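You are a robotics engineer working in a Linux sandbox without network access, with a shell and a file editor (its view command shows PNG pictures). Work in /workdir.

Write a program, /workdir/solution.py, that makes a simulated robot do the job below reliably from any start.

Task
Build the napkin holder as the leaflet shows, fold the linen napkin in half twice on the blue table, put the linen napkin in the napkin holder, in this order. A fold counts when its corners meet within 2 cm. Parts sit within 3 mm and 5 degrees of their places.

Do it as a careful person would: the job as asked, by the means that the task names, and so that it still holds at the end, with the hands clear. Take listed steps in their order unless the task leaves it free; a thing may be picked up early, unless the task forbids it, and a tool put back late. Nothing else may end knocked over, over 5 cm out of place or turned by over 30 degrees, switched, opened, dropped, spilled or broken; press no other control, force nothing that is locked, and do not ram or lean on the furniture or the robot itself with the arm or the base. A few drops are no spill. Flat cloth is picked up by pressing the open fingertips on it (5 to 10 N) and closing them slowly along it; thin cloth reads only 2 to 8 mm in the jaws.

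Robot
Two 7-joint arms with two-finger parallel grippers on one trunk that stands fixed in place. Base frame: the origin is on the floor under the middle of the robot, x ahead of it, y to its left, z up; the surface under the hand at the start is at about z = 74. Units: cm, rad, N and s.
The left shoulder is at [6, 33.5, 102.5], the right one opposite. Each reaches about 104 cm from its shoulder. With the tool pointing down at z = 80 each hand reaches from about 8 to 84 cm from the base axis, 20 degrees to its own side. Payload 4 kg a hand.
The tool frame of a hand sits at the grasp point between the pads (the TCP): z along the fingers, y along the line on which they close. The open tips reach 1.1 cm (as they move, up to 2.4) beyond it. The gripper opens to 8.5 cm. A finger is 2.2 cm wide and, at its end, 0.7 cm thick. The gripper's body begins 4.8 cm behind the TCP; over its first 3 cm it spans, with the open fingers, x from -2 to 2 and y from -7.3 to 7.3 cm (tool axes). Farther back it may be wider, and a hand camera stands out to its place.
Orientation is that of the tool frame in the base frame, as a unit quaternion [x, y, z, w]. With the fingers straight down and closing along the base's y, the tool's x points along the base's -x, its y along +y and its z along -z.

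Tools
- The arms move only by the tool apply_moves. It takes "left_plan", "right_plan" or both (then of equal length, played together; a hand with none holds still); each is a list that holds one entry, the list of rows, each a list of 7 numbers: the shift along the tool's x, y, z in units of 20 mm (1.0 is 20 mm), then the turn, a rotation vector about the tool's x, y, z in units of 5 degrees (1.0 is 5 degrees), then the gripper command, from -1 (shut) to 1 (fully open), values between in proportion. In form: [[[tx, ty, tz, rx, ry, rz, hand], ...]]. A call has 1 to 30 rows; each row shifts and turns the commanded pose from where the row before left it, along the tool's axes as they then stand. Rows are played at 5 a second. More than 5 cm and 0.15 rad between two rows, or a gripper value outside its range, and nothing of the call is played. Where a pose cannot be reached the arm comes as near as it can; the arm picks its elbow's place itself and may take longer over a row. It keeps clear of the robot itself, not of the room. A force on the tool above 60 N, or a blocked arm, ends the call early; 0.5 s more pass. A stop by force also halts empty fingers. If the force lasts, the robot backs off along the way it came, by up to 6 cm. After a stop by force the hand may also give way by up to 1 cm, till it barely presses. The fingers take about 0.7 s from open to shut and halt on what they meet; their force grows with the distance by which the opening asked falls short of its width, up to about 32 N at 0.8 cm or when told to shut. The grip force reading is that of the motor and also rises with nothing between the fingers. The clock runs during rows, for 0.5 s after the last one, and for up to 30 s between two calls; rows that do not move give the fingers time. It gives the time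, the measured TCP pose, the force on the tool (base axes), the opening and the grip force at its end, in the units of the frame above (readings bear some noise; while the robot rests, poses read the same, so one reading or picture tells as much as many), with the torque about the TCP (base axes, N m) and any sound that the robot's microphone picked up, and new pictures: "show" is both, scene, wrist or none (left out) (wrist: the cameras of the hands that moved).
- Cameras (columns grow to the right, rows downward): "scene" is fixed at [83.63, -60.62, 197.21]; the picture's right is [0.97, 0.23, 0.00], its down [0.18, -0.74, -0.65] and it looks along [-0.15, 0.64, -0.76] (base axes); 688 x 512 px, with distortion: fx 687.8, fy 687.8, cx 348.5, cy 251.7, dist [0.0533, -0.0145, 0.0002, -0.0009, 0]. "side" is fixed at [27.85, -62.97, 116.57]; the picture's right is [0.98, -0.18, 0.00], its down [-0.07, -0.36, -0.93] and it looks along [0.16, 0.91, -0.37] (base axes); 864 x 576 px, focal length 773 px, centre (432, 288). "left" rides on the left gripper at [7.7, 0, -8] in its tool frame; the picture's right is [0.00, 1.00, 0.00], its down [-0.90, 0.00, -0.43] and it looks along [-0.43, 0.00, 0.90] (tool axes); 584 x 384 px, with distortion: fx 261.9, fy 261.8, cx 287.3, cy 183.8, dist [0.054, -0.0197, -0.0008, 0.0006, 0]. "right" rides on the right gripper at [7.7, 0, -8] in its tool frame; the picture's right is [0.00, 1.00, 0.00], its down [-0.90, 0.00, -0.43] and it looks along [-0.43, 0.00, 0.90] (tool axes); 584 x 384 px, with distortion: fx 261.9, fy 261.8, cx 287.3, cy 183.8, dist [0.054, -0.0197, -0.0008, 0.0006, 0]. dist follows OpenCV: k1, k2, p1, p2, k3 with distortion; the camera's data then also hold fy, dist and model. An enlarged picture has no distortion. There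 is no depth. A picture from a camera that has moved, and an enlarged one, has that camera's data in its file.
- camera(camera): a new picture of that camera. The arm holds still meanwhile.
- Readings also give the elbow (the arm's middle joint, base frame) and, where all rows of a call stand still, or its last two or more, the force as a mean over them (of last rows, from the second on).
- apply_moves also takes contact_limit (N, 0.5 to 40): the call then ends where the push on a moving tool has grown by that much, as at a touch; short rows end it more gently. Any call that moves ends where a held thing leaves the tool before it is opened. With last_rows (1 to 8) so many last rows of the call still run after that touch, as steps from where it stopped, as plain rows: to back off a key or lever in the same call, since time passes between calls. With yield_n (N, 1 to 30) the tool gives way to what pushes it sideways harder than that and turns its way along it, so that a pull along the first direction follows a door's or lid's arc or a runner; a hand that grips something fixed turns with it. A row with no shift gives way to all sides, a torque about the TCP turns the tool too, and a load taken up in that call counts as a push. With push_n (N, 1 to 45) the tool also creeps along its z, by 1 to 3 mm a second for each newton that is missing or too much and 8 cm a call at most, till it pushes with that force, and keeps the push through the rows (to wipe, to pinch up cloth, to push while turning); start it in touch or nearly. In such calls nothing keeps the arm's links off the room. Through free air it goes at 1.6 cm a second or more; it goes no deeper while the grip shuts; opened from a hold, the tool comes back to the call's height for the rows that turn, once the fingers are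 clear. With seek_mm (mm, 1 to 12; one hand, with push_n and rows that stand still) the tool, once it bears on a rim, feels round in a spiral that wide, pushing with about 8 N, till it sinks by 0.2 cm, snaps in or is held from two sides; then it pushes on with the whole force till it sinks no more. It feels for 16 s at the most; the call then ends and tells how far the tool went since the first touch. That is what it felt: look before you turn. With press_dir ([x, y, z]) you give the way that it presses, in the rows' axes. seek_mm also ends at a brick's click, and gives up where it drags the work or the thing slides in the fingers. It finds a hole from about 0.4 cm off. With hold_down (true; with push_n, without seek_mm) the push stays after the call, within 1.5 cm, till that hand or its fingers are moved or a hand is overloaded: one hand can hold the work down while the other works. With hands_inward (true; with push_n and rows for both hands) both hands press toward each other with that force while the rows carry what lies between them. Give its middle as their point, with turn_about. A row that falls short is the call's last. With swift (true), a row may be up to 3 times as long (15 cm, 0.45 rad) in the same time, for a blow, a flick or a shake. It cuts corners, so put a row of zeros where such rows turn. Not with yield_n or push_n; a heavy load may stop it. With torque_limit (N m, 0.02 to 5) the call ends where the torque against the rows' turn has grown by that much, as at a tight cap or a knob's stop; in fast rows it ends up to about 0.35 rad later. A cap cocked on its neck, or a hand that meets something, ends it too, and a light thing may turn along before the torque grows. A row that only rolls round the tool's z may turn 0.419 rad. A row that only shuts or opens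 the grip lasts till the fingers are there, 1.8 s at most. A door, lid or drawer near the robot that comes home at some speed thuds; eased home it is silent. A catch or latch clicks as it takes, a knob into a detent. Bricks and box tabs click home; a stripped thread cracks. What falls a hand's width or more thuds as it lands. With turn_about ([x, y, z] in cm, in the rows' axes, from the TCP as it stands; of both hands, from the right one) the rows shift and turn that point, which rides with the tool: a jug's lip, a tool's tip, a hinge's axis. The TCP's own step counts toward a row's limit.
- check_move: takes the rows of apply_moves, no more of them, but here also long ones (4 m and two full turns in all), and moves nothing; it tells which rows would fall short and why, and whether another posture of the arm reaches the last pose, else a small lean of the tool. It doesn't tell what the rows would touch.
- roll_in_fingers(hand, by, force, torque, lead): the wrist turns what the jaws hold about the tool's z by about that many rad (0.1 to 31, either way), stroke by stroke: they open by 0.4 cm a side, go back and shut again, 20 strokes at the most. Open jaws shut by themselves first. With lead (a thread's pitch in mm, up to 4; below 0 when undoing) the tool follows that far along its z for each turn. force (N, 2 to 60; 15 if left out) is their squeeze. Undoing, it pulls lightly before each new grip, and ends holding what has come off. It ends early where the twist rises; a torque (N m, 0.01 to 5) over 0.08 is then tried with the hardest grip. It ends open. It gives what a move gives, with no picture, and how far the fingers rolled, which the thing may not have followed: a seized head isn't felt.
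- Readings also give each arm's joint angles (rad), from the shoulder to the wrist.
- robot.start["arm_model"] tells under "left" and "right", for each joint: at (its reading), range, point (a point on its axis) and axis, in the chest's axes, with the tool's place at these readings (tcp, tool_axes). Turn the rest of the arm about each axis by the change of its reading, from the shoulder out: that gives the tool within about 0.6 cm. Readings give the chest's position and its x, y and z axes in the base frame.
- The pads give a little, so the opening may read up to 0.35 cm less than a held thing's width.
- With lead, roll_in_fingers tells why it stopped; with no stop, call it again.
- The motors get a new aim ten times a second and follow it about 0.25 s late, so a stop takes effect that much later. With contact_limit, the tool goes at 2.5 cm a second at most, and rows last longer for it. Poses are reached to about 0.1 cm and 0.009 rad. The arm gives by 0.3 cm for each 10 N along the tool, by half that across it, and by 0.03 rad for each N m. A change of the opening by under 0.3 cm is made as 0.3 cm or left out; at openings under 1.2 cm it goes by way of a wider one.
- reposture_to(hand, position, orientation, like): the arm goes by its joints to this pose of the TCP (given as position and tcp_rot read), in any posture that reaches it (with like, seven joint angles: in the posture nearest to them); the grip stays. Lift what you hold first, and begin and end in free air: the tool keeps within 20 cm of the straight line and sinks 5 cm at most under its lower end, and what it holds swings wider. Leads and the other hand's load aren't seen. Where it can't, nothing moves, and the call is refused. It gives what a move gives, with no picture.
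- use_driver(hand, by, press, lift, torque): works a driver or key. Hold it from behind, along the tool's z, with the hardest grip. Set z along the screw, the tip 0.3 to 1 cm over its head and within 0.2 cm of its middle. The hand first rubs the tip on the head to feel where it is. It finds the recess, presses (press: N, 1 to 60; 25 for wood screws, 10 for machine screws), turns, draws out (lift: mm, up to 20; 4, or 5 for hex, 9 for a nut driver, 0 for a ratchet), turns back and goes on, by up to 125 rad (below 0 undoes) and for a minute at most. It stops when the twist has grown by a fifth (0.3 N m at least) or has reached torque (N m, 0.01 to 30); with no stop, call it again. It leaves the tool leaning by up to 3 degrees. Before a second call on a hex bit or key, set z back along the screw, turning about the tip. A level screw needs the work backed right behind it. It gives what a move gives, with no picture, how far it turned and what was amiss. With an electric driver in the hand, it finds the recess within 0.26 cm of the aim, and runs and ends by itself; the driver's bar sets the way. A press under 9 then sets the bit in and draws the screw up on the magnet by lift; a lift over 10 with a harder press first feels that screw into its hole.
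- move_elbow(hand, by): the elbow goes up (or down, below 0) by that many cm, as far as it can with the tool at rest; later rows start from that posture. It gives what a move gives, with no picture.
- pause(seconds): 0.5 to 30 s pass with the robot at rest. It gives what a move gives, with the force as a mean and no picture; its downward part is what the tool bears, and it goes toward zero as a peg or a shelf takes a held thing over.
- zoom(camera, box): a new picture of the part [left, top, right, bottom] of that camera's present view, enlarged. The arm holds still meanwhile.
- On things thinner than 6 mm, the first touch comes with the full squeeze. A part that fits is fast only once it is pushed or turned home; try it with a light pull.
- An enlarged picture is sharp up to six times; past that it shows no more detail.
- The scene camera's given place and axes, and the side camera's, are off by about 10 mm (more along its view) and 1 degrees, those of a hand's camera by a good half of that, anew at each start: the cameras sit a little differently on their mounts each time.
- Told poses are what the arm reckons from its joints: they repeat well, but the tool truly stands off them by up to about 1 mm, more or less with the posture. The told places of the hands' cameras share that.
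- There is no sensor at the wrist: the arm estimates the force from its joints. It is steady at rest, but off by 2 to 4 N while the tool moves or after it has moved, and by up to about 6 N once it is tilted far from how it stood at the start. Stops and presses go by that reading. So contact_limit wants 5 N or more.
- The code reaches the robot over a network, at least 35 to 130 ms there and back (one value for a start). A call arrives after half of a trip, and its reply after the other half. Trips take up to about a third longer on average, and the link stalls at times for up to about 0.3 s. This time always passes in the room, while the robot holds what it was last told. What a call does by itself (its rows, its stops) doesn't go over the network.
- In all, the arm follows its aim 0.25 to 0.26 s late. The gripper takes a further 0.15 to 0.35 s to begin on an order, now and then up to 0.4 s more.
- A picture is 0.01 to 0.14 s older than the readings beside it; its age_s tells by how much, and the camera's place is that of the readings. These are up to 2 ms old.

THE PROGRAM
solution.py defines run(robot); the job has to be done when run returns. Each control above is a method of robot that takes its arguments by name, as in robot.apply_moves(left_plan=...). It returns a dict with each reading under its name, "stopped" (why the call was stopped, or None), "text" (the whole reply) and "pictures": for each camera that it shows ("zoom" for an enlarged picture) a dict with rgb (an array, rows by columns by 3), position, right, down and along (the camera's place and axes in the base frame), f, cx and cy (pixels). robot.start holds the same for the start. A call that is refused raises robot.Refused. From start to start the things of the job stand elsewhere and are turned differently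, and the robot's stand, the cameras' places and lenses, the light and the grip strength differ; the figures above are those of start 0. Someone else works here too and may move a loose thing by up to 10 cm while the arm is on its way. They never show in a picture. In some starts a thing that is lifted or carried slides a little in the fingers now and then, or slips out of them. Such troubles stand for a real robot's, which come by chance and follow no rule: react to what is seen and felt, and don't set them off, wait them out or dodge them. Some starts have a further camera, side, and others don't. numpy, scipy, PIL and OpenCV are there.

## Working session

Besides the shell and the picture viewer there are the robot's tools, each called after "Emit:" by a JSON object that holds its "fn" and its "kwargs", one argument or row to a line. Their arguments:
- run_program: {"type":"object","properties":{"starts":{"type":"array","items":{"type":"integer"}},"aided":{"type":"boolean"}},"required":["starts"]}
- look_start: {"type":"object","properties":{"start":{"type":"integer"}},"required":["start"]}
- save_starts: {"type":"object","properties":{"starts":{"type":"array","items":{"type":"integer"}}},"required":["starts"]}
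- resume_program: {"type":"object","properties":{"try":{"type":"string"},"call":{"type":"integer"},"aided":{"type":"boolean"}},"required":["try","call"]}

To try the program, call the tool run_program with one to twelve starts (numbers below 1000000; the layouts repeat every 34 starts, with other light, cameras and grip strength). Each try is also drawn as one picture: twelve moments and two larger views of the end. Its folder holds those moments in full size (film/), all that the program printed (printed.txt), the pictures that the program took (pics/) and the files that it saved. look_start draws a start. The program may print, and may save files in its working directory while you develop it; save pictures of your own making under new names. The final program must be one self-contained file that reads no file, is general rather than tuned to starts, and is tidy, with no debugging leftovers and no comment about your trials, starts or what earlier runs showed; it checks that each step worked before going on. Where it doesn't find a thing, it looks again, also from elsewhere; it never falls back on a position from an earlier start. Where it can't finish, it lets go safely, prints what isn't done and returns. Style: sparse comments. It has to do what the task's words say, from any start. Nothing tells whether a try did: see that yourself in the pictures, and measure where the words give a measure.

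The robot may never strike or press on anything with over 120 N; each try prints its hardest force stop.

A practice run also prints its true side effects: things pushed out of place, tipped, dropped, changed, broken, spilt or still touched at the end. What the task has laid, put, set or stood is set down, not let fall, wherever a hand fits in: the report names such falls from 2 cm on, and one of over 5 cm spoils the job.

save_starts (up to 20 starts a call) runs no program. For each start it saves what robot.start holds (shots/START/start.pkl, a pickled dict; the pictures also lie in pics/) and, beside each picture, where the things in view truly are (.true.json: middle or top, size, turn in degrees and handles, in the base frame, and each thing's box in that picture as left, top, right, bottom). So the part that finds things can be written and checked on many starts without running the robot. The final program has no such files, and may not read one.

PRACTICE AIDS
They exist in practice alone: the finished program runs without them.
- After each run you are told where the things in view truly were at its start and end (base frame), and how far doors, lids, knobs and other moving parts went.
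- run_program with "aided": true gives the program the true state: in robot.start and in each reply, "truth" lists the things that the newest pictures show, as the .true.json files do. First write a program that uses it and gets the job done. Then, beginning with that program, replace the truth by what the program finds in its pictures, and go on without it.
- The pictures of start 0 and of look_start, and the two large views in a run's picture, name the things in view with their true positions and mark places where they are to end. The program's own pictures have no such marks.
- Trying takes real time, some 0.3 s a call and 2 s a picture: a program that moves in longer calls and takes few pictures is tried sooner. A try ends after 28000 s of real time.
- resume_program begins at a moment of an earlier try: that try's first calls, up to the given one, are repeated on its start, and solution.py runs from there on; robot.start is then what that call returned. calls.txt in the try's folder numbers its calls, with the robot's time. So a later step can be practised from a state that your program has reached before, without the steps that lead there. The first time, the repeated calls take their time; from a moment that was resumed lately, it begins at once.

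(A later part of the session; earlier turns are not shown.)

Emit:
{"fn": "run_program", "kwargs": {
  "starts": [0,3,13,15,16,19,20,25,33,61,23,28],
  "aided": true
}}

```text
start 0: the program ran to its end; ended at 613 s after 311 calls; force stops 4, the hardest at 71 N; side effects: none; picture: runs/046_start0/film.png
truly, at the start (base frame, cm): napkin holder middle [56.6, 6.3, 74.9], turned -6.0 degrees; corner post middle [38.2, 51.1, 76.4], turned 84.0 degrees; corner post middle [47.1, 35.6, 76.4], turned -125.0 degrees; corner post middle [53.5, 60.1, 76.4], turned 125.0 degrees; corner post middle [42.2, 47.5, 76.4], turned -111.0 degrees; side slat middle [56.8, 28.4, 75.8], turned -163.0 degrees; side slat middle [47.7, 41.4, 75.8], turned 179.0 degrees; side slat middle [65.4, 47.4, 75.8], turned -89.0 degrees; linen napkin middle [57.0, 71.2, 76.2], its own corners [[57.9, 68.5, 74.6], [64.5, 63.5, 74.9], [65.4, 71.6, 77.6], [42.3, 77.5, 74.2]], 24% lying open; blue table top [68.5, 49.0, 74.0], turned 180.0 degrees; napkin holder top [56.6, 6.3, 75.8], turned -6.0 degrees
truly, at the end (base frame, cm): napkin holder middle [56.6, 6.3, 74.9], turned -6.0 degrees; corner post middle [43.2, -4.5, 77.0], turned 84.0 degrees; corner post middle [45.8, 19.7, 77.0], turned -96.0 degrees; corner post middle [67.5, -7.2, 77.0], turned 84.0 degrees; corner post middle [70.1, 17.1, 77.0], turned -97.0 degrees; side slat middle [68.7, 5.0, 76.7], turned -96.0 degrees; side slat middle [57.9, 18.4, 76.7], turned 174.0 degrees; side slat middle [44.5, 7.6, 76.7], turned -96.0 degrees; linen napkin middle [49.7, 40.2, 76.8], its own corners [[41.9, 41.3, 75.6], [45.5, 36.6, 74.3], [57.9, 36.3, 74.2], [42.0, 38.3, 74.1]], 13% lying open; blue table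 top [68.5, 49.0, 74.0], turned 180.0 degrees; napkin holder top [56.6, 6.3, 75.8], turned -6.0 degrees; leaflet middle [82.6, 46.7, 87.3], turned -85.0 degrees
Starting over: the napkin was not carried as planned
Starting over: the hands did not reach the napkin
Starting over: the hands did not reach the napkin
Starting over: the napkin was not carried as planned

start 3: the program ran to its end; ended at 584 s after 324 calls; force stops 0; side effects: none; picture: runs/046_start3/film.png
truly, at the start (base frame, cm): napkin holder middle [55.9, 12.4, 74.9], turned -78.0 degrees; corner post middle [65.3, 41.4, 76.4], turned -143.0 degrees; corner post middle [40.8, 61.2, 76.4], turned -53.0 degrees; corner post middle [59.9, 45.1, 76.4], turned -68.0 degrees; corner post middle [59.7, 34.3, 76.4], turned 40.0 degrees; side slat middle [48.3, 47.6, 75.8], turned -93.0 degrees; side slat middle [44.8, 43.6, 75.8], turned -91.0 degrees; side slat middle [53.5, 43.0, 75.8], turned -80.0 degrees; linen napkin middle [52.5, 81.9, 76.2], its own corners [[54.8, 78.7, 74.2], [61.4, 77.3, 74.4], [58.7, 82.7, 79.0], [38.1, 86.2, 74.3]], 23% lying open; blue table top [68.5, 49.0, 74.0], turned 180.0 degrees; napkin holder top [55.9, 12.4, 75.8], turned -78.0 degrees
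truly, at the end (base frame, cm): napkin holder middle [55.6, 9.1, 74.9], turned -83.0 degrees; corner post middle [66.1, 22.8, 77.0], turned -173.0 degrees; corner post middle [45.1, -4.5, 77.0], turned -83.0 degrees; corner post middle [42.0, 19.7, 77.0], turned -83.0 degrees; corner post middle [69.3, -1.4, 77.0], turned 7.0 degrees; side slat middle [57.2, -2.9, 76.7], turned -173.0 degrees; side slat middle [54.1, 21.3, 76.7], turned -173.0 degrees; side slat middle [67.7, 10.8, 76.7], turned -83.0 degrees; linen napkin middle [56.0, 45.3, 74.2], its own corners [[39.2, 63.2, 74.1], [66.8, 62.4, 74.3], [68.5, 27.7, 74.5], [39.0, 28.0, 74.1]], 88% lying open; blue table top [68.5, 49.0, 74.0], turned 180.0 degrees; napkin holder top [55.6, 9.1, 75.8], turned -83.0 degrees; leaflet middle [87.7, 33.8, 87.3], turned -81.0 degrees
truly, parts that move: radio volume knob turns from 0 (shut) to 270 (open) degrees: 0 at the start, 0 to 0 on the way, 0 at the end

start 13: the program ran to its end; ended at 164 s after 95 calls; force stops 0; side effects: none; picture: runs/046_start13/film.png
truly, at the start (base frame, cm): napkin holder middle [53.9, 18.4, 74.9], turned 4.0 degrees; corner post middle [48.6, 65.4, 76.4], turned -29.0 degrees; corner post middle [41.6, 49.1, 76.4], turned -176.0 degrees; corner post middle [44.8, 37.0, 76.4], turned -172.0 degrees; corner post middle [45.2, 54.5, 76.4], turned 30.0 degrees; side slat middle [51.6, 45.5, 75.8], turned -82.0 degrees; side slat middle [60.7, 45.5, 75.8], turned -105.0 degrees; side slat middle [66.4, 60.6, 75.8], turned 90.0 degrees; linen napkin middle [55.6, 78.3, 76.1], its own corners [[57.9, 75.5, 74.5], [64.0, 72.2, 75.1], [58.6, 79.4, 78.7], [41.8, 85.1, 74.3]], 25% lying open; blue table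 top [68.5, 49.0, 74.0], turned 180.0 degrees; napkin holder top [53.9, 18.4, 75.8], turned 4.0 degrees
truly, at the end (base frame, cm): napkin holder middle [53.9, 18.4, 74.9], turned 4.0 degrees; corner post middle [48.6, 65.4, 76.4], turned -29.0 degrees; corner post middle [41.6, 49.1, 76.4], turned -176.0 degrees; corner post middle [44.8, 37.0, 76.4], turned -172.0 degrees; corner post middle [45.2, 54.5, 76.4], turned 30.0 degrees; side slat middle [61.9, 16.9, 77.6], turned -86.0 degrees; side slat middle [60.7, 45.6, 75.8], turned -105.0 degrees; side slat middle [66.1, 19.0, 77.1], turned 94.0 degrees; linen napkin middle [55.6, 78.3, 76.1], its own corners [[57.9, 75.5, 74.5], [64.0, 72.2, 75.1], [58.6, 79.4, 78.7], [41.8, 85.1, 74.3]], 25% lying open; blue table top [68.5, 49.0, 74.0], turned 180.0 degrees; napkin holder top [53.9, 18.4, 75.8], turned 4.0 degrees; leaflet middle [88.4, 44.1, 87.3], turned -99.0 degrees

start 15: the program ran to its end; ended at 454 s after 268 calls; force stops 0; side effects: none; picture: runs/046_start15/film.png
truly, at the start (base frame, cm): napkin holder middle [53.1, 14.8, 74.9], turned 139.0 degrees; corner post middle [39.2, 50.8, 76.4], turned -148.0 degrees; corner post middle [42.5, 45.4, 76.4], turned 177.0 degrees; corner post middle [41.2, 55.5, 76.4], turned -107.0 degrees; corner post middle [54.4, 60.3, 76.4], turned 107.0 degrees; side slat middle [54.8, 46.3, 75.8], turned 57.0 degrees; side slat middle [46.3, 65.1, 75.8], turned 177.0 degrees; side slat middle [65.7, 48.8, 75.8], turned 76.0 degrees; linen napkin middle [54.7, 76.0, 76.0], its own corners [[56.5, 72.1, 74.1], [63.3, 69.0, 74.9], [61.3, 79.0, 76.3], [41.0, 79.4, 74.1]], 22% lying open; blue table top [68.5, 49.0, 74.0], turned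 180.0 degrees; napkin holder top [53.1, 14.8, 75.8], turned 139.0 degrees
truly, at the end (base frame, cm): napkin holder middle [53.8, 12.3, 74.9], turned 138.0 degrees; corner post middle [52.8, 29.5, 77.0], turned -132.0 degrees; corner post middle [36.5, 11.3, 77.0], turned 138.0 degrees; corner post middle [71.0, 13.3, 77.0], turned -132.0 degrees; corner post middle [54.7, -4.9, 77.0], turned 138.0 degrees; side slat middle [62.9, 4.2, 76.7], turned 48.0 degrees; side slat middle [45.6, 3.2, 76.7], turned 138.0 degrees; side slat middle [44.7, 20.4, 76.7], turned 48.0 degrees; linen napkin middle [53.1, 12.5, 76.3], its own corners [[53.6, 23.1, 76.1], [55.4, 22.2, 76.2], [53.4, 26.1, 75.9], [56.2, 24.3, 76.2]], 27% lying open; blue table top [68.5, 49.0, 74.0], turned 180.0 degrees; napkin holder top [53.8, 12.3, 75.8], turned 138.0 degrees; leaflet middle [88.3, 34.2, 87.3], turned -83.0 degrees

start 16: the program ran to its end; ended at 660 s after 333 calls; force stops 0; side effects: none; picture: runs/046_start16/film.png
truly, at the start (base frame, cm): napkin holder middle [49.5, 8.9, 74.9], turned 158.0 degrees; corner post middle [54.8, 35.9, 76.4], turned -135.0 degrees; corner post middle [39.3, 55.0, 76.4], turned -9.0 degrees; corner post middle [59.2, 30.1, 76.4], turned 111.0 degrees; corner post middle [56.0, 42.9, 76.4], turned -124.0 degrees; side slat middle [51.5, 54.1, 75.8], turned -133.0 degrees; side slat middle [36.5, 39.3, 75.8], turned -111.0 degrees; side slat middle [61.5, 47.0, 75.8], turned -89.0 degrees; linen napkin middle [50.5, 72.8, 75.8], its own corners [[52.6, 70.7, 75.1], [58.5, 66.8, 74.6], [49.1, 65.2, 74.1], [37.3, 81.3, 74.2]], 27% lying open; blue table top [63.5, 49.0, 74.0], turned 180.0 degrees; napkin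 holder top [49.5, 8.9, 75.8], turned 158.0 degrees; leaflet middle [80.0, 52.1, 87.3], turned -91.0 degrees
truly, at the end (base frame, cm): napkin holder middle [49.5, 8.9, 74.9], turned 158.0 degrees; corner post middle [33.6, 2.2, 77.0], turned -112.0 degrees; corner post middle [65.4, 15.6, 77.0], turned -22.0 degrees; corner post middle [56.1, -7.0, 77.0], turned 68.0 degrees; corner post middle [42.8, 24.8, 77.0], turned -112.0 degrees; side slat middle [60.8, 4.3, 76.7], turned -112.0 degrees; side slat middle [38.2, 13.5, 76.7], turned -112.0 degrees; side slat middle [44.8, -2.4, 76.7], turned -22.0 degrees; linen napkin middle [50.0, 8.7, 76.3], its own corners [[45.3, 19.0, 75.9], [45.8, 19.4, 76.6], [43.9, 19.2, 75.9], [45.5, 19.1, 76.0]], 24% lying open; blue table top [63.5, 49.0, 74.0], turned 180.0 degrees; napkin holder top [49.5, 8.9, 75.8], turned 158.0 degrees; radio middle [83.8, -32.9, 83.6], turned -83.0 degrees
Starting over: a pinch came up empty

start 19: the program ran to its end; ended at 640 s after 342 calls; force stops 0; side effects: none; picture: runs/046_start19/film.png
truly, at the start (base frame, cm): napkin holder middle [48.1, 11.2, 74.9], turned 50.0 degrees; corner post middle [44.4, 42.9, 76.4], turned -178.0 degrees; corner post middle [45.0, 38.8, 76.4], turned -88.0 degrees; corner post middle [62.6, 34.1, 76.4], turned -52.0 degrees; corner post middle [42.7, 61.8, 76.4], turned 17.0 degrees; side slat middle [49.7, 49.3, 75.8], turned -95.0 degrees; side slat middle [56.0, 46.7, 75.8], turned -92.0 degrees; side slat middle [65.3, 56.1, 75.8], turned 81.0 degrees; linen napkin middle [48.8, 78.3, 76.2], its own corners [[50.7, 74.8, 74.1], [56.7, 71.4, 74.2], [57.5, 78.8, 77.4], [34.8, 83.5, 74.1]], 21% lying open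; blue table top [63.5, 49.0, 74.0], turned 180.0 degrees; napkin holder top [48.1, 11.2, 75.8], turned 50.0 degrees
truly, at the end (base frame, cm): napkin holder middle [48.1, 11.2, 74.9], turned 50.0 degrees; corner post middle [46.7, 28.4, 77.0], turned 140.0 degrees; corner post middle [30.9, 9.7, 77.0], turned -40.0 degrees; corner post middle [49.5, -6.0, 77.0], turned -40.0 degrees; corner post middle [65.3, 12.7, 77.0], turned 50.0 degrees; side slat middle [40.3, 1.8, 76.7], turned -40.0 degrees; side slat middle [56.0, 20.5, 76.7], turned -40.0 degrees; side slat middle [38.8, 19.0, 76.7], turned 50.0 degrees; linen napkin middle [54.8, 48.2, 74.8], its own corners [[46.5, 33.1, 74.1], [60.3, 34.5, 74.1], [59.8, 64.2, 74.2], [34.1, 57.1, 74.1]], 56% lying open; blue table top [63.5, 49.0, 74.0], turned 180.0 degrees; napkin holder top [48.1, 11.2, 75.8], turned 50.0 degrees; leaflet middle [82.4, 39.3, 87.3], turned -87.0 degrees

start 20: the program ran to its end; ended at 508 s after 270 calls; force stops 0; side effects: none; picture: runs/046_start20/film.png
truly, at the start (base frame, cm): napkin holder middle [55.3, 9.0, 74.9], turned -80.0 degrees; corner post middle [39.3, 31.2, 76.4], turned 121.0 degrees; corner post middle [41.5, 37.0, 76.4], turned 162.0 degrees; corner post middle [44.7, 42.6, 76.4], turned -137.0 degrees; corner post middle [38.1, 51.0, 76.4], turned -76.0 degrees; side slat middle [69.9, 40.4, 75.8], turned -92.0 degrees; side slat middle [55.8, 43.8, 75.8], turned 66.0 degrees; side slat middle [63.2, 38.9, 75.8], turned -92.0 degrees; linen napkin middle [55.9, 71.8, 75.9], its own corners [[58.5, 69.6, 74.3], [65.6, 66.3, 74.6], [62.7, 72.4, 78.8], [41.2, 76.6, 74.4]], 24% lying open; blue table top [68.5, 44.0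, 74.0], turned -180.0 degrees; napkin holder top [55.3, 9.0, 75.8], turned -80.0 degrees
truly, at the end (base frame, cm): napkin holder middle [54.7, 3.7, 74.9], turned -87.0 degrees; corner post middle [41.8, 15.3, 77.0], turned 93.0 degrees; corner post middle [66.2, 16.6, 77.0], turned -177.0 degrees; corner post middle [67.6, -7.8, 77.0], turned -177.0 degrees; corner post middle [43.1, -9.1, 77.0], turned -87.0 degrees; side slat middle [54.0, 15.9, 76.7], turned -177.0 degrees; side slat middle [55.4, -8.4, 76.7], turned 3.0 degrees; side slat middle [66.9, 4.4, 76.7], turned -87.0 degrees; linen napkin middle [54.8, 2.6, 76.4], its own corners [[44.9, 9.4, 76.0], [46.3, 9.6, 76.2], [45.0, 9.0, 76.0], [45.1, 8.6, 76.1]], 23% lying open; blue table top [68.5, 44.0, 74.0], turned -180.0 degrees; napkin holder top [54.7, 3.7, 75.8], turned -87.0 degrees; leaflet middle [88.9, 32.7, 87.3], turned -81.0 degrees; radio middle [88.8, -37.9, 83.6], turned -83.0 degrees

start 25: the program ran to its end; ended at 467 s after 249 calls; force stops 0; side effects: none; picture: runs/046_start25/film.png
truly, at the start (base frame, cm): napkin holder middle [52.5, 7.8, 74.9], turned 92.0 degrees; corner post middle [69.0, 63.0, 76.4], turned 11.0 degrees; corner post middle [49.6, 50.2, 76.4], turned 30.0 degrees; corner post middle [49.1, 63.2, 76.4], turned -106.0 degrees; corner post middle [54.6, 54.0, 76.4], turned 4.0 degrees; side slat middle [47.1, 30.9, 75.8], turned 177.0 degrees; side slat middle [62.5, 39.7, 75.8], turned -92.0 degrees; side slat middle [69.3, 43.3, 75.8], turned 100.0 degrees; linen napkin middle [59.2, 75.6, 76.3], its own corners [[60.0, 72.8, 74.1], [66.2, 68.7, 74.1], [68.3, 74.2, 77.5], [45.7, 83.7, 74.1]], 23% lying open; blue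 table top [68.5, 49.0, 74.0], turned 180.0 degrees; napkin holder top [52.5, 7.8, 75.8], turned 92.0 degrees
truly, at the end (base frame, cm): napkin holder middle [52.3, 6.4, 74.9], turned 91.0 degrees; corner post middle [64.6, -5.6, 77.0], turned 1.0 degrees; corner post middle [40.2, -6.0, 77.0], turned 1.0 degrees; corner post middle [39.9, 18.4, 77.0], turned -89.0 degrees; corner post middle [64.3, 18.8, 77.0], turned 1.0 degrees; side slat middle [52.1, 18.6, 76.7], turned -179.0 degrees; side slat middle [40.1, 6.2, 76.7], turned -89.0 degrees; side slat middle [52.4, -5.8, 76.7], turned -179.0 degrees; linen napkin middle [52.7, 4.8, 76.4], its own corners [[44.3, 12.6, 76.2], [41.6, 9.6, 75.9], [44.1, 12.7, 76.4], [44.4, 12.6, 75.9]], 24% lying open; napkin holder top [52.3, 6.4, 75.8], turned 91.0 degrees; leaflet middle [85.4, 42.6, 87.3], turned -92.0 degrees; tulip middle [69.8, -33.6, 74.9], turned -171.0 degrees

start 33: the program ran to its end; ended at 273 s after 172 calls; force stops 0; side effects: none; picture: runs/046_start33/film.png
truly, at the start (base frame, cm): napkin holder middle [53.6, 3.5, 74.9], turned 15.0 degrees; corner post middle [39.9, 31.8, 76.4], turned -111.0 degrees; corner post middle [50.4, 59.3, 76.4], turned 177.0 degrees; corner post middle [51.1, 28.2, 76.4], turned -33.0 degrees; corner post middle [47.6, 38.5, 76.4], turned -146.0 degrees; side slat middle [55.0, 46.3, 75.8], turned -95.0 degrees; side slat middle [61.7, 36.5, 75.8], turned -97.0 degrees; side slat middle [67.7, 45.1, 75.8], turned -99.0 degrees; linen napkin middle [57.6, 72.1, 75.8], its own corners [[59.8, 70.4, 74.9], [65.8, 66.8, 75.0], [54.2, 63.5, 74.1], [45.7, 81.2, 74.3]], 28% lying open; blue table top [68.5, 44.0, 74.0], turned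 180.0 degrees; napkin holder top [53.6, 3.5, 75.8], turned 15.0 degrees
truly, at the end (base frame, cm): napkin holder middle [53.6, 3.5, 74.9], turned 15.0 degrees; corner post middle [68.5, -5.2, 77.0], turned -75.0 degrees; corner post middle [44.9, -11.4, 77.0], turned -165.0 degrees; corner post middle [62.2, 18.4, 77.0], turned -75.0 degrees; corner post middle [50.3, 33.4, 75.0], turned -148.0 degrees; side slat middle [65.4, 6.6, 76.7], turned -75.0 degrees; side slat middle [41.8, 0.4, 76.7], turned -75.0 degrees; side slat middle [50.4, 15.3, 76.7], turned -165.0 degrees; linen napkin middle [57.6, 72.1, 75.8], its own corners [[59.8, 70.4, 74.9], [65.8, 66.8, 75.0], [54.2, 63.5, 74.1], [45.7, 81.2, 74.3]], 28% lying open; blue table top [68.5, 44.0, 74.0], turned 180.0 degrees; napkin holder top [53.6, 3.5, 75.8], turned 15.0 degrees

start 61: the program ran to its end; ended at 606 s after 323 calls; force stops 0; side effects: none; picture: runs/046_start61/film.png
truly, at the start (base frame, cm): napkin holder middle [43.9, 13.1, 74.9], turned -117.0 degrees; corner post middle [30.8, 56.5, 76.4], turned -78.0 degrees; corner post middle [30.5, 36.5, 76.4], turned -36.0 degrees; corner post middle [33.4, 64.0, 76.4], turned 119.0 degrees; corner post middle [39.1, 60.0, 76.4], turned -13.0 degrees; side slat middle [43.2, 53.6, 75.8], turned -86.0 degrees; side slat middle [48.9, 56.4, 75.8], turned -100.0 degrees; side slat middle [57.6, 60.2, 75.8], turned -79.0 degrees; linen napkin middle [40.7, 84.2, 75.8], its own corners [[42.9, 82.4, 74.0], [49.6, 78.5, 74.6], [47.5, 84.4, 77.3], [26.2, 91.2, 74.4]], 25% lying open; blue table top [58.5, 54.0, 74.0], turned 180.0 degrees; napkin holder top [43.9, 13.1, 75.8], turned -117.0 degrees; leaflet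 middle [77.4, 44.5, 87.3], turned -87.0 degrees
truly, at the end (base frame, cm): napkin holder middle [43.9, 12.9, 74.9], turned -116.0 degrees; corner post middle [49.5, -3.4, 77.0], turned -117.0 degrees; corner post middle [27.6, 7.3, 77.0], turned -26.0 degrees; corner post middle [60.2, 18.5, 77.0], turned 64.0 degrees; corner post middle [38.2, 29.2, 77.0], turned -26.0 degrees; side slat middle [38.5, 1.9, 76.7], turned -26.0 degrees; side slat middle [54.9, 7.6, 76.7], turned -116.0 degrees; side slat middle [49.3, 23.8, 76.7], turned -26.0 degrees; linen napkin middle [48.4, 56.4, 74.3], its own corners [[60.6, 34.5, 74.5], [27.6, 45.9, 74.2], [39.2, 78.7, 74.1], [54.2, 67.1, 74.1]], 81% lying open; blue table top [58.5, 54.0, 74.0], turned 180.0 degrees; napkin holder top [43.9, 12.9, 75.8], turned -116.0 degrees; leaflet middle [77.4, 44.5, 87.3], turned -87.0 degrees

start 23: the program ran to its end; ended at 689 s after 340 calls; force stops 0; side effects: none; picture: runs/046_start23/film.png
truly, at the start (base frame, cm): napkin holder middle [53.8, 10.8, 74.9], turned -34.0 degrees; corner post middle [38.1, 36.0, 76.4], turned -7.0 degrees; corner post middle [61.2, 34.9, 76.4], turned 123.0 degrees; corner post middle [49.4, 40.4, 76.4], turned -125.0 degrees; corner post middle [51.2, 60.5, 76.4], turned -147.0 degrees; side slat middle [41.6, 46.9, 75.8], turned 89.0 degrees; side slat middle [65.8, 53.0, 75.8], turned -104.0 degrees; side slat middle [54.8, 46.3, 75.8], turned -85.0 degrees; linen napkin middle [57.5, 76.1, 75.9], its own corners [[58.5, 72.6, 74.2], [64.7, 69.2, 74.6], [63.8, 76.8, 78.3], [43.6, 84.8, 74.1]], 25% lying open; blue table top [68.5, 49.0, 74.0], turned 180.0 degrees; napkin holder top [53.8, 10.8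, 75.8], turned -34.0 degrees
truly, at the end (base frame, cm): napkin holder middle [53.7, 10.7, 74.9], turned -33.0 degrees; corner post middle [50.2, 27.6, 77.0], turned 56.0 degrees; corner post middle [36.8, 7.2, 77.0], turned 146.0 degrees; corner post middle [57.2, -6.2, 77.0], turned -124.0 degrees; corner post middle [70.6, 14.1, 77.0], turned -124.0 degrees; side slat middle [43.5, 17.4, 76.7], turned 57.0 degrees; side slat middle [63.9, 3.9, 76.7], turned -123.0 degrees; side slat middle [60.4, 20.9, 76.7], turned -33.0 degrees; linen napkin middle [51.5, 11.2, 76.3], its own corners [[47.4, 21.8, 77.2], [47.2, 21.8, 77.9], [50.9, 22.6, 75.9], [47.1, 21.6, 77.3]], 26% lying open; blue table top [68.5, 49.0, 74.0], turned 180.0 degrees; napkin holder top [53.7, 10.7, 75.8], turned -33.0 degrees; leaflet middle [86.7, 39.5, 87.3], turned -96.0 degrees
truly, parts that move: radio volume knob turns from 0 (shut) to 270 (open) degrees: 0 at the start, 0 to 0 on the way, 0 at the end
Starting over: a pinch came up empty
Starting over: the napkin was not carried as planned

start 28: the program ran to its end; ended at 676 s after 346 calls; force stops 0; side effects: none; picture: runs/046_start28/film.png
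truly, at the start (base frame, cm): napkin holder middle [52.6, 3.4, 74.9], turned 85.0 degrees; corner post middle [61.9, 59.2, 76.4], turned 17.0 degrees; corner post middle [41.6, 27.3, 76.4], turned 25.0 degrees; corner post middle [59.5, 23.3, 76.4], turned -21.0 degrees; corner post middle [46.3, 29.7, 76.4], turned 143.0 degrees; side slat middle [45.2, 43.3, 75.8], turned -78.0 degrees; side slat middle [60.7, 38.1, 75.8], turned -123.0 degrees; side slat middle [37.7, 57.2, 75.8], turned 80.0 degrees; linen napkin middle [54.7, 71.0, 76.0], its own corners [[56.5, 67.1, 74.1], [63.3, 64.0, 74.9], [61.3, 74.0, 76.3], [41.0, 74.4, 74.1]], 22% lying open; blue table top [68.5, 44.0, 74.0], turned 180.0 degrees; napkin holder top [52.6, 3.4, 75.8], turned 85.0 degrees
truly, at the end (base frame, cm): napkin holder middle [52.6, 3.4, 74.9], turned 85.0 degrees; corner post middle [63.6, -9.9, 77.0], turned -5.0 degrees; corner post middle [39.3, -7.6, 77.0], turned -6.0 degrees; corner post middle [65.9, 14.4, 77.0], turned -5.0 degrees; corner post middle [41.6, 16.8, 77.0], turned 174.0 degrees; side slat middle [51.4, -8.7, 76.7], turned -5.0 degrees; side slat middle [53.8, 15.6, 76.7], turned 175.0 degrees; side slat middle [40.4, 4.6, 76.7], turned 85.0 degrees; linen napkin middle [52.2, 3.8, 76.2], its own corners [[44.1, 12.7, 76.0], [45.9, 13.1, 76.8], [44.3, 12.7, 76.9], [44.2, 12.5, 76.1]], 25% lying open; blue table top [68.5, 44.0, 74.0], turned 180.0 degrees; napkin holder top [52.6, 3.4, 75.8], turned 85.0 degrees; leaflet middle [85.2, 26.6, 87.3], turned -85.0 degrees; radio middle [88.8, -37.9, 83.6], turned -83.0 degrees
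truly, parts that move: radio volume knob turns from 0 (shut) to 270 (open) degrees: 0 at the start, 0 to 0 on the way, 0 at the end
Starting over: the napkin was not carried as planned
```

```bash
cd /workdir; python3 sumry.py 046 s; python3 sumry.py 046 f
```

```text
0 variant 0 lane 24.5 34.5 v29:0.25 S v35:0.43 v37:0.70 D !not carri/0.21/0.0 v39:0.70 D v41:0.70 S v47:0.31 Tl !the hands/3.36/0.21 Tr Tr v50:0.23 S !the hands/3.44/3.99 Tr v52:0.39 S v57:0.36 !not carri/0.0/0.17 the napkin could not be folded
3 variant 6 lane 27.0 34.5 Tr4 Tr4 Tr4 v30:0.23 S v43:0.49 v45:0.42 S v51:0.46 v53:0.62 S v59:0.50 v61:0.89 D the napkin could not be folded
13 variant 11 Tr4 Tr4 Tr4 le: the holder is not complete
15 variant 7 lane 36.5 34.5 Tr4 Tr4 Tr4 v32:0.22 S v40:0.63 v42:0.71 D v44:0.91 v47:0.52 v49:0.27 END
16 variant 8 lane 30.1 29.4 v29:0.28 S v35:0.42 v37:0.81 D v39:0.88 D !a pinch c/0.19/0.0 v41:0.87 S v47:0.47 v49:0.84 D v51:0.91 v54:0.51 v56:0.25 END
19 variant 1 lane 34.0 29.4 v29:0.22 S v35:0.36 v37:0.62 S v43:0.55 v45:0.37 S v55:0.26 v57:0.46 S v63:0.44 the napkin could not be folded
20 variant 5 lane 20.4 34.5 v30:0.23 S v35:0.70 v37:0.79 D v39:0.90 D v41:0.88 v44:0.52 v46:0.24 END
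23 variant 3 lane 34.1 34.2 v29:0.26 S v34:0.48 v37:0.73 D !a pinch c/0.21/0.0 v39:0.72 D v41:0.76 D v43:0.78 S !not carri/0.0/3.95 v45:0.77 S v51:0.47 v53:0.89 v56:0.50 v58:0.25 END
25 variant 2 lane 23.0 34.5 v30:0.24 S v35:0.47 v37:0.96 v40:0.52 v42:0.27 END
28 variant 4 lane 22.1 34.5 v29:0.22 S !not carri/0.0/8.5 v31:0.23 S v37:0.47 v39:0.56 D v41:0.54 S v52:0.18 v54:0.50 D v56:0.89 v59:0.51 v61:0.26 END
33 variant 9 le: the holder is not complete
61 variant 10 lane 34.7 24.6 v29:0.25 S v36:0.44 v38:0.87 S v44:0.57 v46:0.84 S v52:0.60 v54:0.57 S v60:0.77 the napkin could not be folded
== 0 variant 0 lane 24.5 34.5
== 3 variant 6 lane 27.0 34.5
== 13 variant 11
== 15 variant 7 lane 36.5 34.5
 c241 v47 seen 36.37 18.56 F1 near [0.6 0.2 0.] far [0.6 0.2 0.]
 c252 v48 hung pin 0.70/0.24 0.00/0.4 F2 max 2.7 x [-0.2 -0.6 -0.3 1.] y [-0.2 -0.9 0.2 0.8]
 c257 v49 seen 18.48 19.97 F2 max 2.8 x [0.2 -1.5 0.6 0.7] y [-0.8 -0.9 0.6 0.9] z [74.4 74.1 74.4 74.1]
 c263 v50 hung pin 0.54/0.76 0.00/0.64 F2 max 5.4 x [-0.2 -0.1 -0.9 1.2] y [-0.3 -0.7 0.4 0.6]
 c268 v52 end  F2 max 4.4 x [0.8 -1. 1.6 -1.2] y [-1.7 -0.8 0.4 2.2] z [76.2 76.1 76.2 75.9]
== 16 variant 8 lane 30.1 29.4
 c302 v54 seen 36.73 18.55 F1 near [0.8 0.3 0.7] far [0.6 -0.4 0.]
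 c317 v55 hung pin 0.34/0.67 0.00/1.28 U0.5 0.4 F2 max 2.1 x [-1. 0. 0. 0.8] y [0.1 0.1 -0.2 0.1]
 c322 v56 seen 18.36 18.44 F2 max 2.0 x [0.6 -1.1 0.2 0.4] y [0.5 -0.1 -0.1 -0.1] z [74.9 74.1 74.1 74.1]
 c328 v57 hung pin 0.30/1.15 0.00/0.48 F2 max 2.4 x [-0.9 0.2 0.2 0.5] y [0.6 -0.2 -0.3 -0.2]
 c333 v59 end  F2 max 2.0 x [0.7 -1.2 0.4 0.2] y [0.2 0. -0.1 -0.2] z [76.6 75.9 76. 75.9]
== 19 variant 1 lane 34.0 29.4
== 20 variant 5 lane 20.4 34.5
 c243 v44 seen 36.90 18.27 F1 near [1.1 0.3 0.2] far [1.1 -0.2 0.]
 c254 v45 hung pin 0.30/0.48 0.00/0.52 F2 max 2.8 x [-0.8 0. 0. 0.7] y [0.8 0.4 -0.2 -1.]
 c259 v46 seen 18.10 18.68 F2 max 1.9 x [1. -0.6 -0.3 0.1] y [0.9 0.3 -0.4 -0.8] z [74.3 74.1 74.1 74.1]
 c265 v47 hung pin 0.30/0.72 0.00/0.76 F2 max 2.0 x [-0.5 0.2 0.1 0.1] y [0.5 0.2 -0.5 -0.1]
 c270 v49 end  F2 max 1.6 x [1. -0.4 -0.2 -0.3] y [0.4 0.2 -0.6 -0.2] z [76.2 76. 76.1 76.]
== 23 variant 3 lane 34.1 34.2
 c313 v56 seen 36.40 18.38 F1 near [-0.2 -0.3 0.] far [-0.1 0.5 0.2]
 c324 v57 hung pin 0.58/0.24 0.00/0.35 F2 max 3.0 x [-1.3 -0.1 0.4 0.9] y [0.8 0.4 -1. -0.1]
 c329 v58 seen 18.48 18.30 F2 max 1.7 x [0. -0. -0.8 0.8] y [0.2 0.2 -0.6 0.2] z [74.2 74.2 74.1 74.1]
 c335 v59 hung pin 0.70/0.35 0.00/0.32 F2 max 5.2 x [-1.5 0.3 0.4 0.9] y [1.8 -0.2 -0.4 -1.]
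 c340 v61 end  F2 max 4.3 x [2.8 -0.9 -0.8 -1.] y [0.6 -0.2 -0.2 -0.4] z [75.9 77.9 77.2 77.3]
== 25 variant 2 lane 23.0 34.5
 c222 v40 seen 36.06 18.77 F1 near [0.2 0.6 0.1] far [-0.1 0.2 0.1]
 c233 v41 hung pin 0.30/0.3 0.00/0.72 F2 max 3.9 x [-0.5 0. -0.1 0.6] y [0.5 -1.9 0.7 0.7]
 c238 v42 seen 19.78 19.22 F2 max 4.0 x [-0.2 -1.9 1.1 1.1] y [0.3 -1.8 0.8 0.7] z [74.3 74.1 74.4 74.1]
 c244 v43 hung pin 0.30/0.65 0.00/0.76 F2 max 4.3 x [-0.5 0.4 -0.2 0.4] y [0.9 -2.3 0.8 0.5]
 c249 v45 end  F2 max 4.1 x [0.5 -2. 0.7 0.8] y [0.8 -2.3 0.7 0.7] z [76.4 75.9 76.2 75.9]
== 28 variant 4 lane 22.1 34.5
 c315 v59 seen 36.31 18.47 F1 near [0.4 0.2 0.1] far [0.4 -0.1 0.1]
 c330 v60 hung pin 0.30/0.59 0.00/0.88 U0.5 0.32 F2 max 3.0 x [-1.2 -0.7 0.4 1.4] y [0.7 -0.2 -0.7 0.1]
 c335 v61 seen 18.46 18.60 F2 max 1.7 x [0.8 -0.6 -0.4 0.1] y [0.4 -0.3 -0.3 0.2] z [75. 74.9 74.1 74.1]
 c341 v62 hung pin 0.30/0.56 0.00/0.59 F2 max 3.5 x [-1.2 -0.5 0.4 1.2] y [0.6 0. -0.6 0.]
 c346 v64 end  F2 max 2.0 x [1.3 -0.3 -0.4 -0.5] y [0.3 -0.1 -0.2 -0.1] z [76.8 76.9 76.1 76.]
== 33 variant 9
== 61 variant 10 lane 34.7 24.6
```

```bash
cd /workdir; python3 -c "import mujoco" 2>&1 | tail -1; nproc; cat exp_tuft.py | head -70; ls runs | awk -F_ '{print $1}' | uniq -c | tail -28 | tr '\n' ' '
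```

```text
2
import traceback,os
def ticket(tag):
    for k in range(100):
        try: os.mkdir(f'/tmp/ticket_{tag}_{k}'); return k
        except OSError: pass
def kk(rig):
    rig.left.look(); return np.array(nap(rig)['own_corners'])
def gather(f,poses,w,w1=0,drift=np.zeros(3),first=True,force=8):
    rig=f.rig
    for a in poses: a.width=w
    if first: rig.move({a:[(at(a.p,max(a.p[2],86)),None),(at(p,86),R),(p+UP*2,R)] for a,(p,R) in poses.items()})
    else: rig.move({a:[(p+UP*2,R),(p+UP*1.5,R)] for a,(p,R) in poses.items()},step=0.4)
    rig.move({a:[(p+UP*0.6,R),(p+UP*0.4,R)] for a,(p,R) in poses.items()},step=0.7)
    rig.play({a:[(a.p,a.R,w)]*4 for a in poses},push_n=force)
    n=math.ceil((w-w1)/0.9); W=lambda k: w+(w1-w)*np.clip(k/n,0,1)
    rig.play({a:[(a.p+drift*np.clip((k-1)/n,0,1)-a.R[:,2]*(tip_reach(W(k-1))-tip_reach(w))*0.8,a.R,W(k)) for k in range(1,n+4)] for a in poses},push_n=force)
    log('gather',w,w1,[(a.opening,round(tip_of(a)[2]-74,2),a.force[2]) for a in poses])
def run(robot):
    f=folder0(robot); rig=f.rig; L,Rt=f.left,f.right; v=ticket('043'); log(v,time.ctime())
    try:
        ORDER[:]=[1,2,3,0]
        f.where=np.array([f.near+19,34.]); o=f.see(40,0)
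        middle,axis,_,_=o.frame(X); u,yaw=perp(axis),angle_of(axis)-QUARTER
        poses={Rt:pinch_pose(Rt,at(o.hem(middle,-u)+u*1.4,TABLE),yaw,8.5,0.3),L:pinch_pose(L,at(o.hem(middle,u)-u*1.6,TABLE),yaw,8.5)}
        if v%2: gather(f,poses,8.5,5); rig.move({a:[(a.p+UP*1.0,None)] for a in poses})
        gather(f,poses,8.5,first=not v%2); L.look(); Rt.look()
        start,angle=f.take_up_line(-0.1)
        f.carry([f.hold(start,angle,8),f.hold(start,angle,19)],3); dbg('hung',f)
        y=f.lane+3
        f.carry([f.hold(np.array([f.near+dx,y]),QUARTER,h,0.3) for dx,h in ((-7,19),(-7,10),(2,8),(10,5),(18.5,1.4))],3)
        rig.play({a:[(a.p+at(X*d,0),a.R,w) for d,w in ((0,0.6),(0.2,1.5),(0.8,2.5),(1.5,3.5),(2.2,4),(3,4))] for a in (L,Rt)})
        rig.move({a:[(a.p+at(X*2,3),None),(a.p+at(X*2,11),None)] for a in (L,Rt)},step=2)
        f.where=np.array([f.near+13,y+7]); o=f.see(36,0)
        middle,axis,_,width=o.frame(X); u,yaw,inward=perp(axis),angle_of(axis)-QUARTER,-axis; w=6.4
        poses={a:pinch_pose(a,at(o.hem(middle+u*side*(width/2-1.9),-inward,0.8)+inward*(w/2-0.7),TABLE),yaw,w,least) for a,side,least in ((Rt,-1,0.3),(L,1,0))}
        gather(f,poses,w,drift=at(inward,0)*w/2); L.look(); Rt.look()
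        start,angle=f.take_up_line()
        f.carry([f.hold(start+inward,angle,8),f.hold(start+inward*5,angle,20)],3); dbg('hung',f)
        angle=QUARTER+wrap(f.base.yaw,QUARTER); u=heading(angle); ahead,start=-perp(u),f.base.centre[:2]-u*f.span/2
        f.carry([f.hold(start+ahead*d,angle,h,b) for d,h,b in ((-23,20,0),(-23,13,0),(-11,10,0.1),(-3,7,0.2),(4,3.4,0.3))],3)
        rig.play({a:[(a.p+at(ahead*d,0),a.R,w) for d,w in ((0,0.6),(0.2,1.5),(0.8,2.5),(1.5,3.5),(2.2,4),(3,4))] for a in (L,Rt)})
        rig.move({a:[(a.p+at(ahead*1,4),None),(a.p+at(ahead*1,14),None)] for a in (L,Rt)},step=2)
        dbg('end',f)
    except Exception: log(traceback.format_exc())
    log('DONE',time.ctime())
      1 019       1 020       1 021       1 022       1 023       1 024       1 025       1 026       1 027       1 028       1 029       1 030       1 031       1 032       1 033       1 034       1 035       1 036       1 037       1 038      12 039      12 040       1 041       1 042       1 043       1 044      12 045      12 046 
```

```bash
cd /workdir; cat seen.py; cat exp_cycle.py | head -80; cat explib.py | head -60
```

```text
import sys,pickle,re,cv2,numpy as np
sys.path.insert(0,'.')
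exec(open('src/base.py').read()+open('src/vision.py').read())
# usage: seen.py out cols run:start[:v,v..] ...
tiles=[]
for spec in sys.argv[3:]:
    p=spec.split(':'); d=f'runs/{p[0]}_start{p[1]}'
    V=pickle.load(open(d+'/views.pkl','rb'))
    ks=[int(k) for k in p[2].split(',')] if len(p)>2 else [k for k,v in enumerate(V) if 'outline' in v]
    for k in ks:
        v=V[k]; pic=dict(v['pic']); pic['rgb']=cv2.imread(f'{d}/v{k:03d}.png')[...,::-1]
        view=View(pic,v['fix'],v['opening']); c=v['outline'].mean(0) if 'outline' in v else np.array([55,45])
        g=Grid(c-25,c+25,0.25); im=g.seen(view,np.ascontiguousarray(view.rgb[...,::-1]),74.2)[0].copy()
        for t in v['truth'] or []:
            if t['name']=='linen napkin' and 'own_corners' in t:
                for n,q in enumerate(t['own_corners']):
                    i,j=g.index(q); cv2.circle(im,(int(j),int(i)),3,[(0,0,255),(0,255,0),(255,0,255),(255,255,0)][n],-1)
        im=np.ascontiguousarray(im[::-1,::-1]); cv2.putText(im,f'{p[1]} v{k}',(2,12),0,0.45,(255,255,255),1); tiles.append(im[:200,:200])
n=int(sys.argv[2]); tiles+=[np.zeros_like(tiles[0])]*(-len(tiles)%n)
cv2.imwrite(sys.argv[1],np.vstack([np.hstack(tiles[i:i+n]) for i in range(0,len(tiles),n)]))
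import traceback,os
def kk(rig):
    rig.left.look(); return np.array(nap(rig)['own_corners'])
def cycle(f,sense,w,inset,drift,tilt,force,pics=False,flip=True):
    # sense: +1 when the spine lies on the far side
    rig,L,Rt=f.rig,f.left,f.right
    o=f.see(36,0,park=True); k0=np.array(nap(rig)['own_corners'])[ORDER]
    middle,axis,_,width=o.frame(X); u,inward=perp(axis),-axis*sense; yaw=angle_of(axis)-QUARTER; poses={}
    for arm,side,least in ((Rt,-1,0.3),(L,1,0.0)):
        spot=o.hem(middle+u*side*(width/2-1.9),-inward,0.8)+inward*inset
        p,R=pinch_pose(arm,at(spot,TABLE),yaw+(math.pi if arm is L and pics else 0),w,least)
        T=Rot.from_rotvec(np.cross(-UP,at(inward,0))*tilt).as_matrix(); s=at(spot,TABLE)
        poses[arm]=(s+T@(p-s)+UP*abs(tilt)*(w/2+0.5),T@R)
    for a in poses: a.width=w
    rig.move({a:[(at(a.p,max(a.p[2],86)),None),(at(p,87),R),(p+UP*2.5,R)] for a,(p,R) in poses.items()})
    rig.move({a:[(p+UP*0.7,R),(p+UP*0.45,R)] for a,(p,R) in poses.items()},step=0.7)
    rig.play({a:[(a.p,a.R,w)]*5 for a in poses},push_n=force)
    z0=[round(a.p[2]-poses[a][0][2],2) for a in poses]
    d=at(inward,0)*drift
    if pics:
        L.look()
        for t0,t1 in ((0,.35),(.35,.7),(.7,1)):
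            rig.play({a:[(a.p+d*(t1-t0)*min(t,1),a.R,w*(1-t0-(t1-t0)*min(t,1))) for t in np.arange(1,5)/2] for a in poses},push_n=force); L.look()
    else:
        rig.play({a:[(a.p+d*min(t,1),a.R,w*max(1-t,0)) for t in np.arange(1,11)/8] for a in poses},push_n=force)
    ws=Rt.opening,L.opening; z1=[round(tip_of(a)[2]-74,2) for a in poses]
    start,angle=f.take_up_line()
    def hold(c,h,b=0):
        s=f.hold(np.array(c),QUARTER,h,b)
        if pics: s[L]=(s[L][0],s[L][1]@turn(UP,math.pi))
        return s
    f.carry([hold(start+inward,8),hold(start+inward*5,20)])
    kh=kk(rig)[ORDER]; ws2=Rt.opening,L.opening
    new=-sense if flip else sense; y=f.lane+3
    if new>0: f.carry([hold((f.near+dx,y),h,0.3) for dx,h in ((-3,20),(-3,12.5),(4,10),(13,6),(20,1.6))],2.6)
    else: f.carry([hold((f.near+4.5+dx,y),h,-0.3) for dx,h in ((26,21),(25.5,17.4),(13,13.6),(7,7),(0,1.6))],2.6)
    f.open_fold(at(X*new,0)); f.where=np.array([f.near+13,y+7])
    k1=kk(rig)[ORDER]
    ln=lambda k,s: -(k[:,0]-k[:,0].mean())*s
    top=[3,2,1,0] if sense>0 else [0,1,2,3]
    a,b=ln(k0,sense)[top],ln(k1,new)[top]; ya,yb=(k0[:,1]-k0[:,1].mean())[top],(k1[:,1]-k1[:,1].mean())[top]
    log(f'v{len(VIEWS)-1} s{sense} w{w} i{inset} d{drift} t{tilt} F{force} z {z0[0]} {z0[1]} {z1[0]} {z1[1]} open {ws} {ws2}\n   len(bottom..top) {a.round(1)} hang {(kh[:,2].mean()-kh[:,2])[top].round(1)} d {(b-a).round(1)} y {ya.round(1)} dy {(yb-ya).round(1)}')
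    return new
def run(robot):
    global OBLIQUE,OPEN2,EDGE
    OPEN2,OBLIQUE,EDGE=5,0.0,1
    f=folder0(robot); rig=f.rig; log(time.ctime())
    try:
        f.where=np.array([f.near+19,34.]); o=f.see(40,0)
        k=np.array(nap(rig)['own_corners']); near=[i for i in range(4) if k[i,0]<50]; far=[i for i in range(4) if k[i,0]>50]
        ORDER[:]=[1,2,3,0]
        log(k)
        f.fold_twice(o); s=1
        for i,p in enumerate([(4.6,1.6,2.3,0,8,True),(4.6,1.6,2.3,0.2,8,True),(2.6,0.7,1.3,0,8),(2.6,0.7,1.3,0.25,8),(4.6,1.6,2.3,0.1,18),(3.6,1.0,0,0.15,8),(3.6,1.0,1.8,0.4,8),(3.6,1.0,1.8,0.15,8)]):
            s=cycle(f,s,*p)
    except Exception: log(traceback.format_exc())
    log('DONE',time.ctime())
def folder0(robot):
    rig = Rig(robot)
    rig.left.fix=np.array([0.056,-0.153,-0.112,0.0028,-0.0055,-0.0047])
    room=Room.__new__(Room); room.grid=grid=Grid((14, -22), (96, 112), 0.3); room.near=35.0; room.right=-9.4
    room.foot=np.array([73.4,45.8]); room.back=unit([1,0.09]); room.ends=(-14.3,28)
    level = np.dstack([grid.xy, np.full(grid.xy.shape[:2], TABLE)])
    room.top = np.all((grid.xy > (room.near, room.right)) & (grid.xy < (room.near + 64, 100)), -1) & (room.leaflet_gap(level) > 0.3)
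    b=Builder(rig); b.room=room; b.base=Box(BASE,(56.6,6.3,74.9),turn(UP,math.radians(-6+180))); b.filled=GROOVES+HOLES
    return Folder(rig,room,b.base,b.seated())
```

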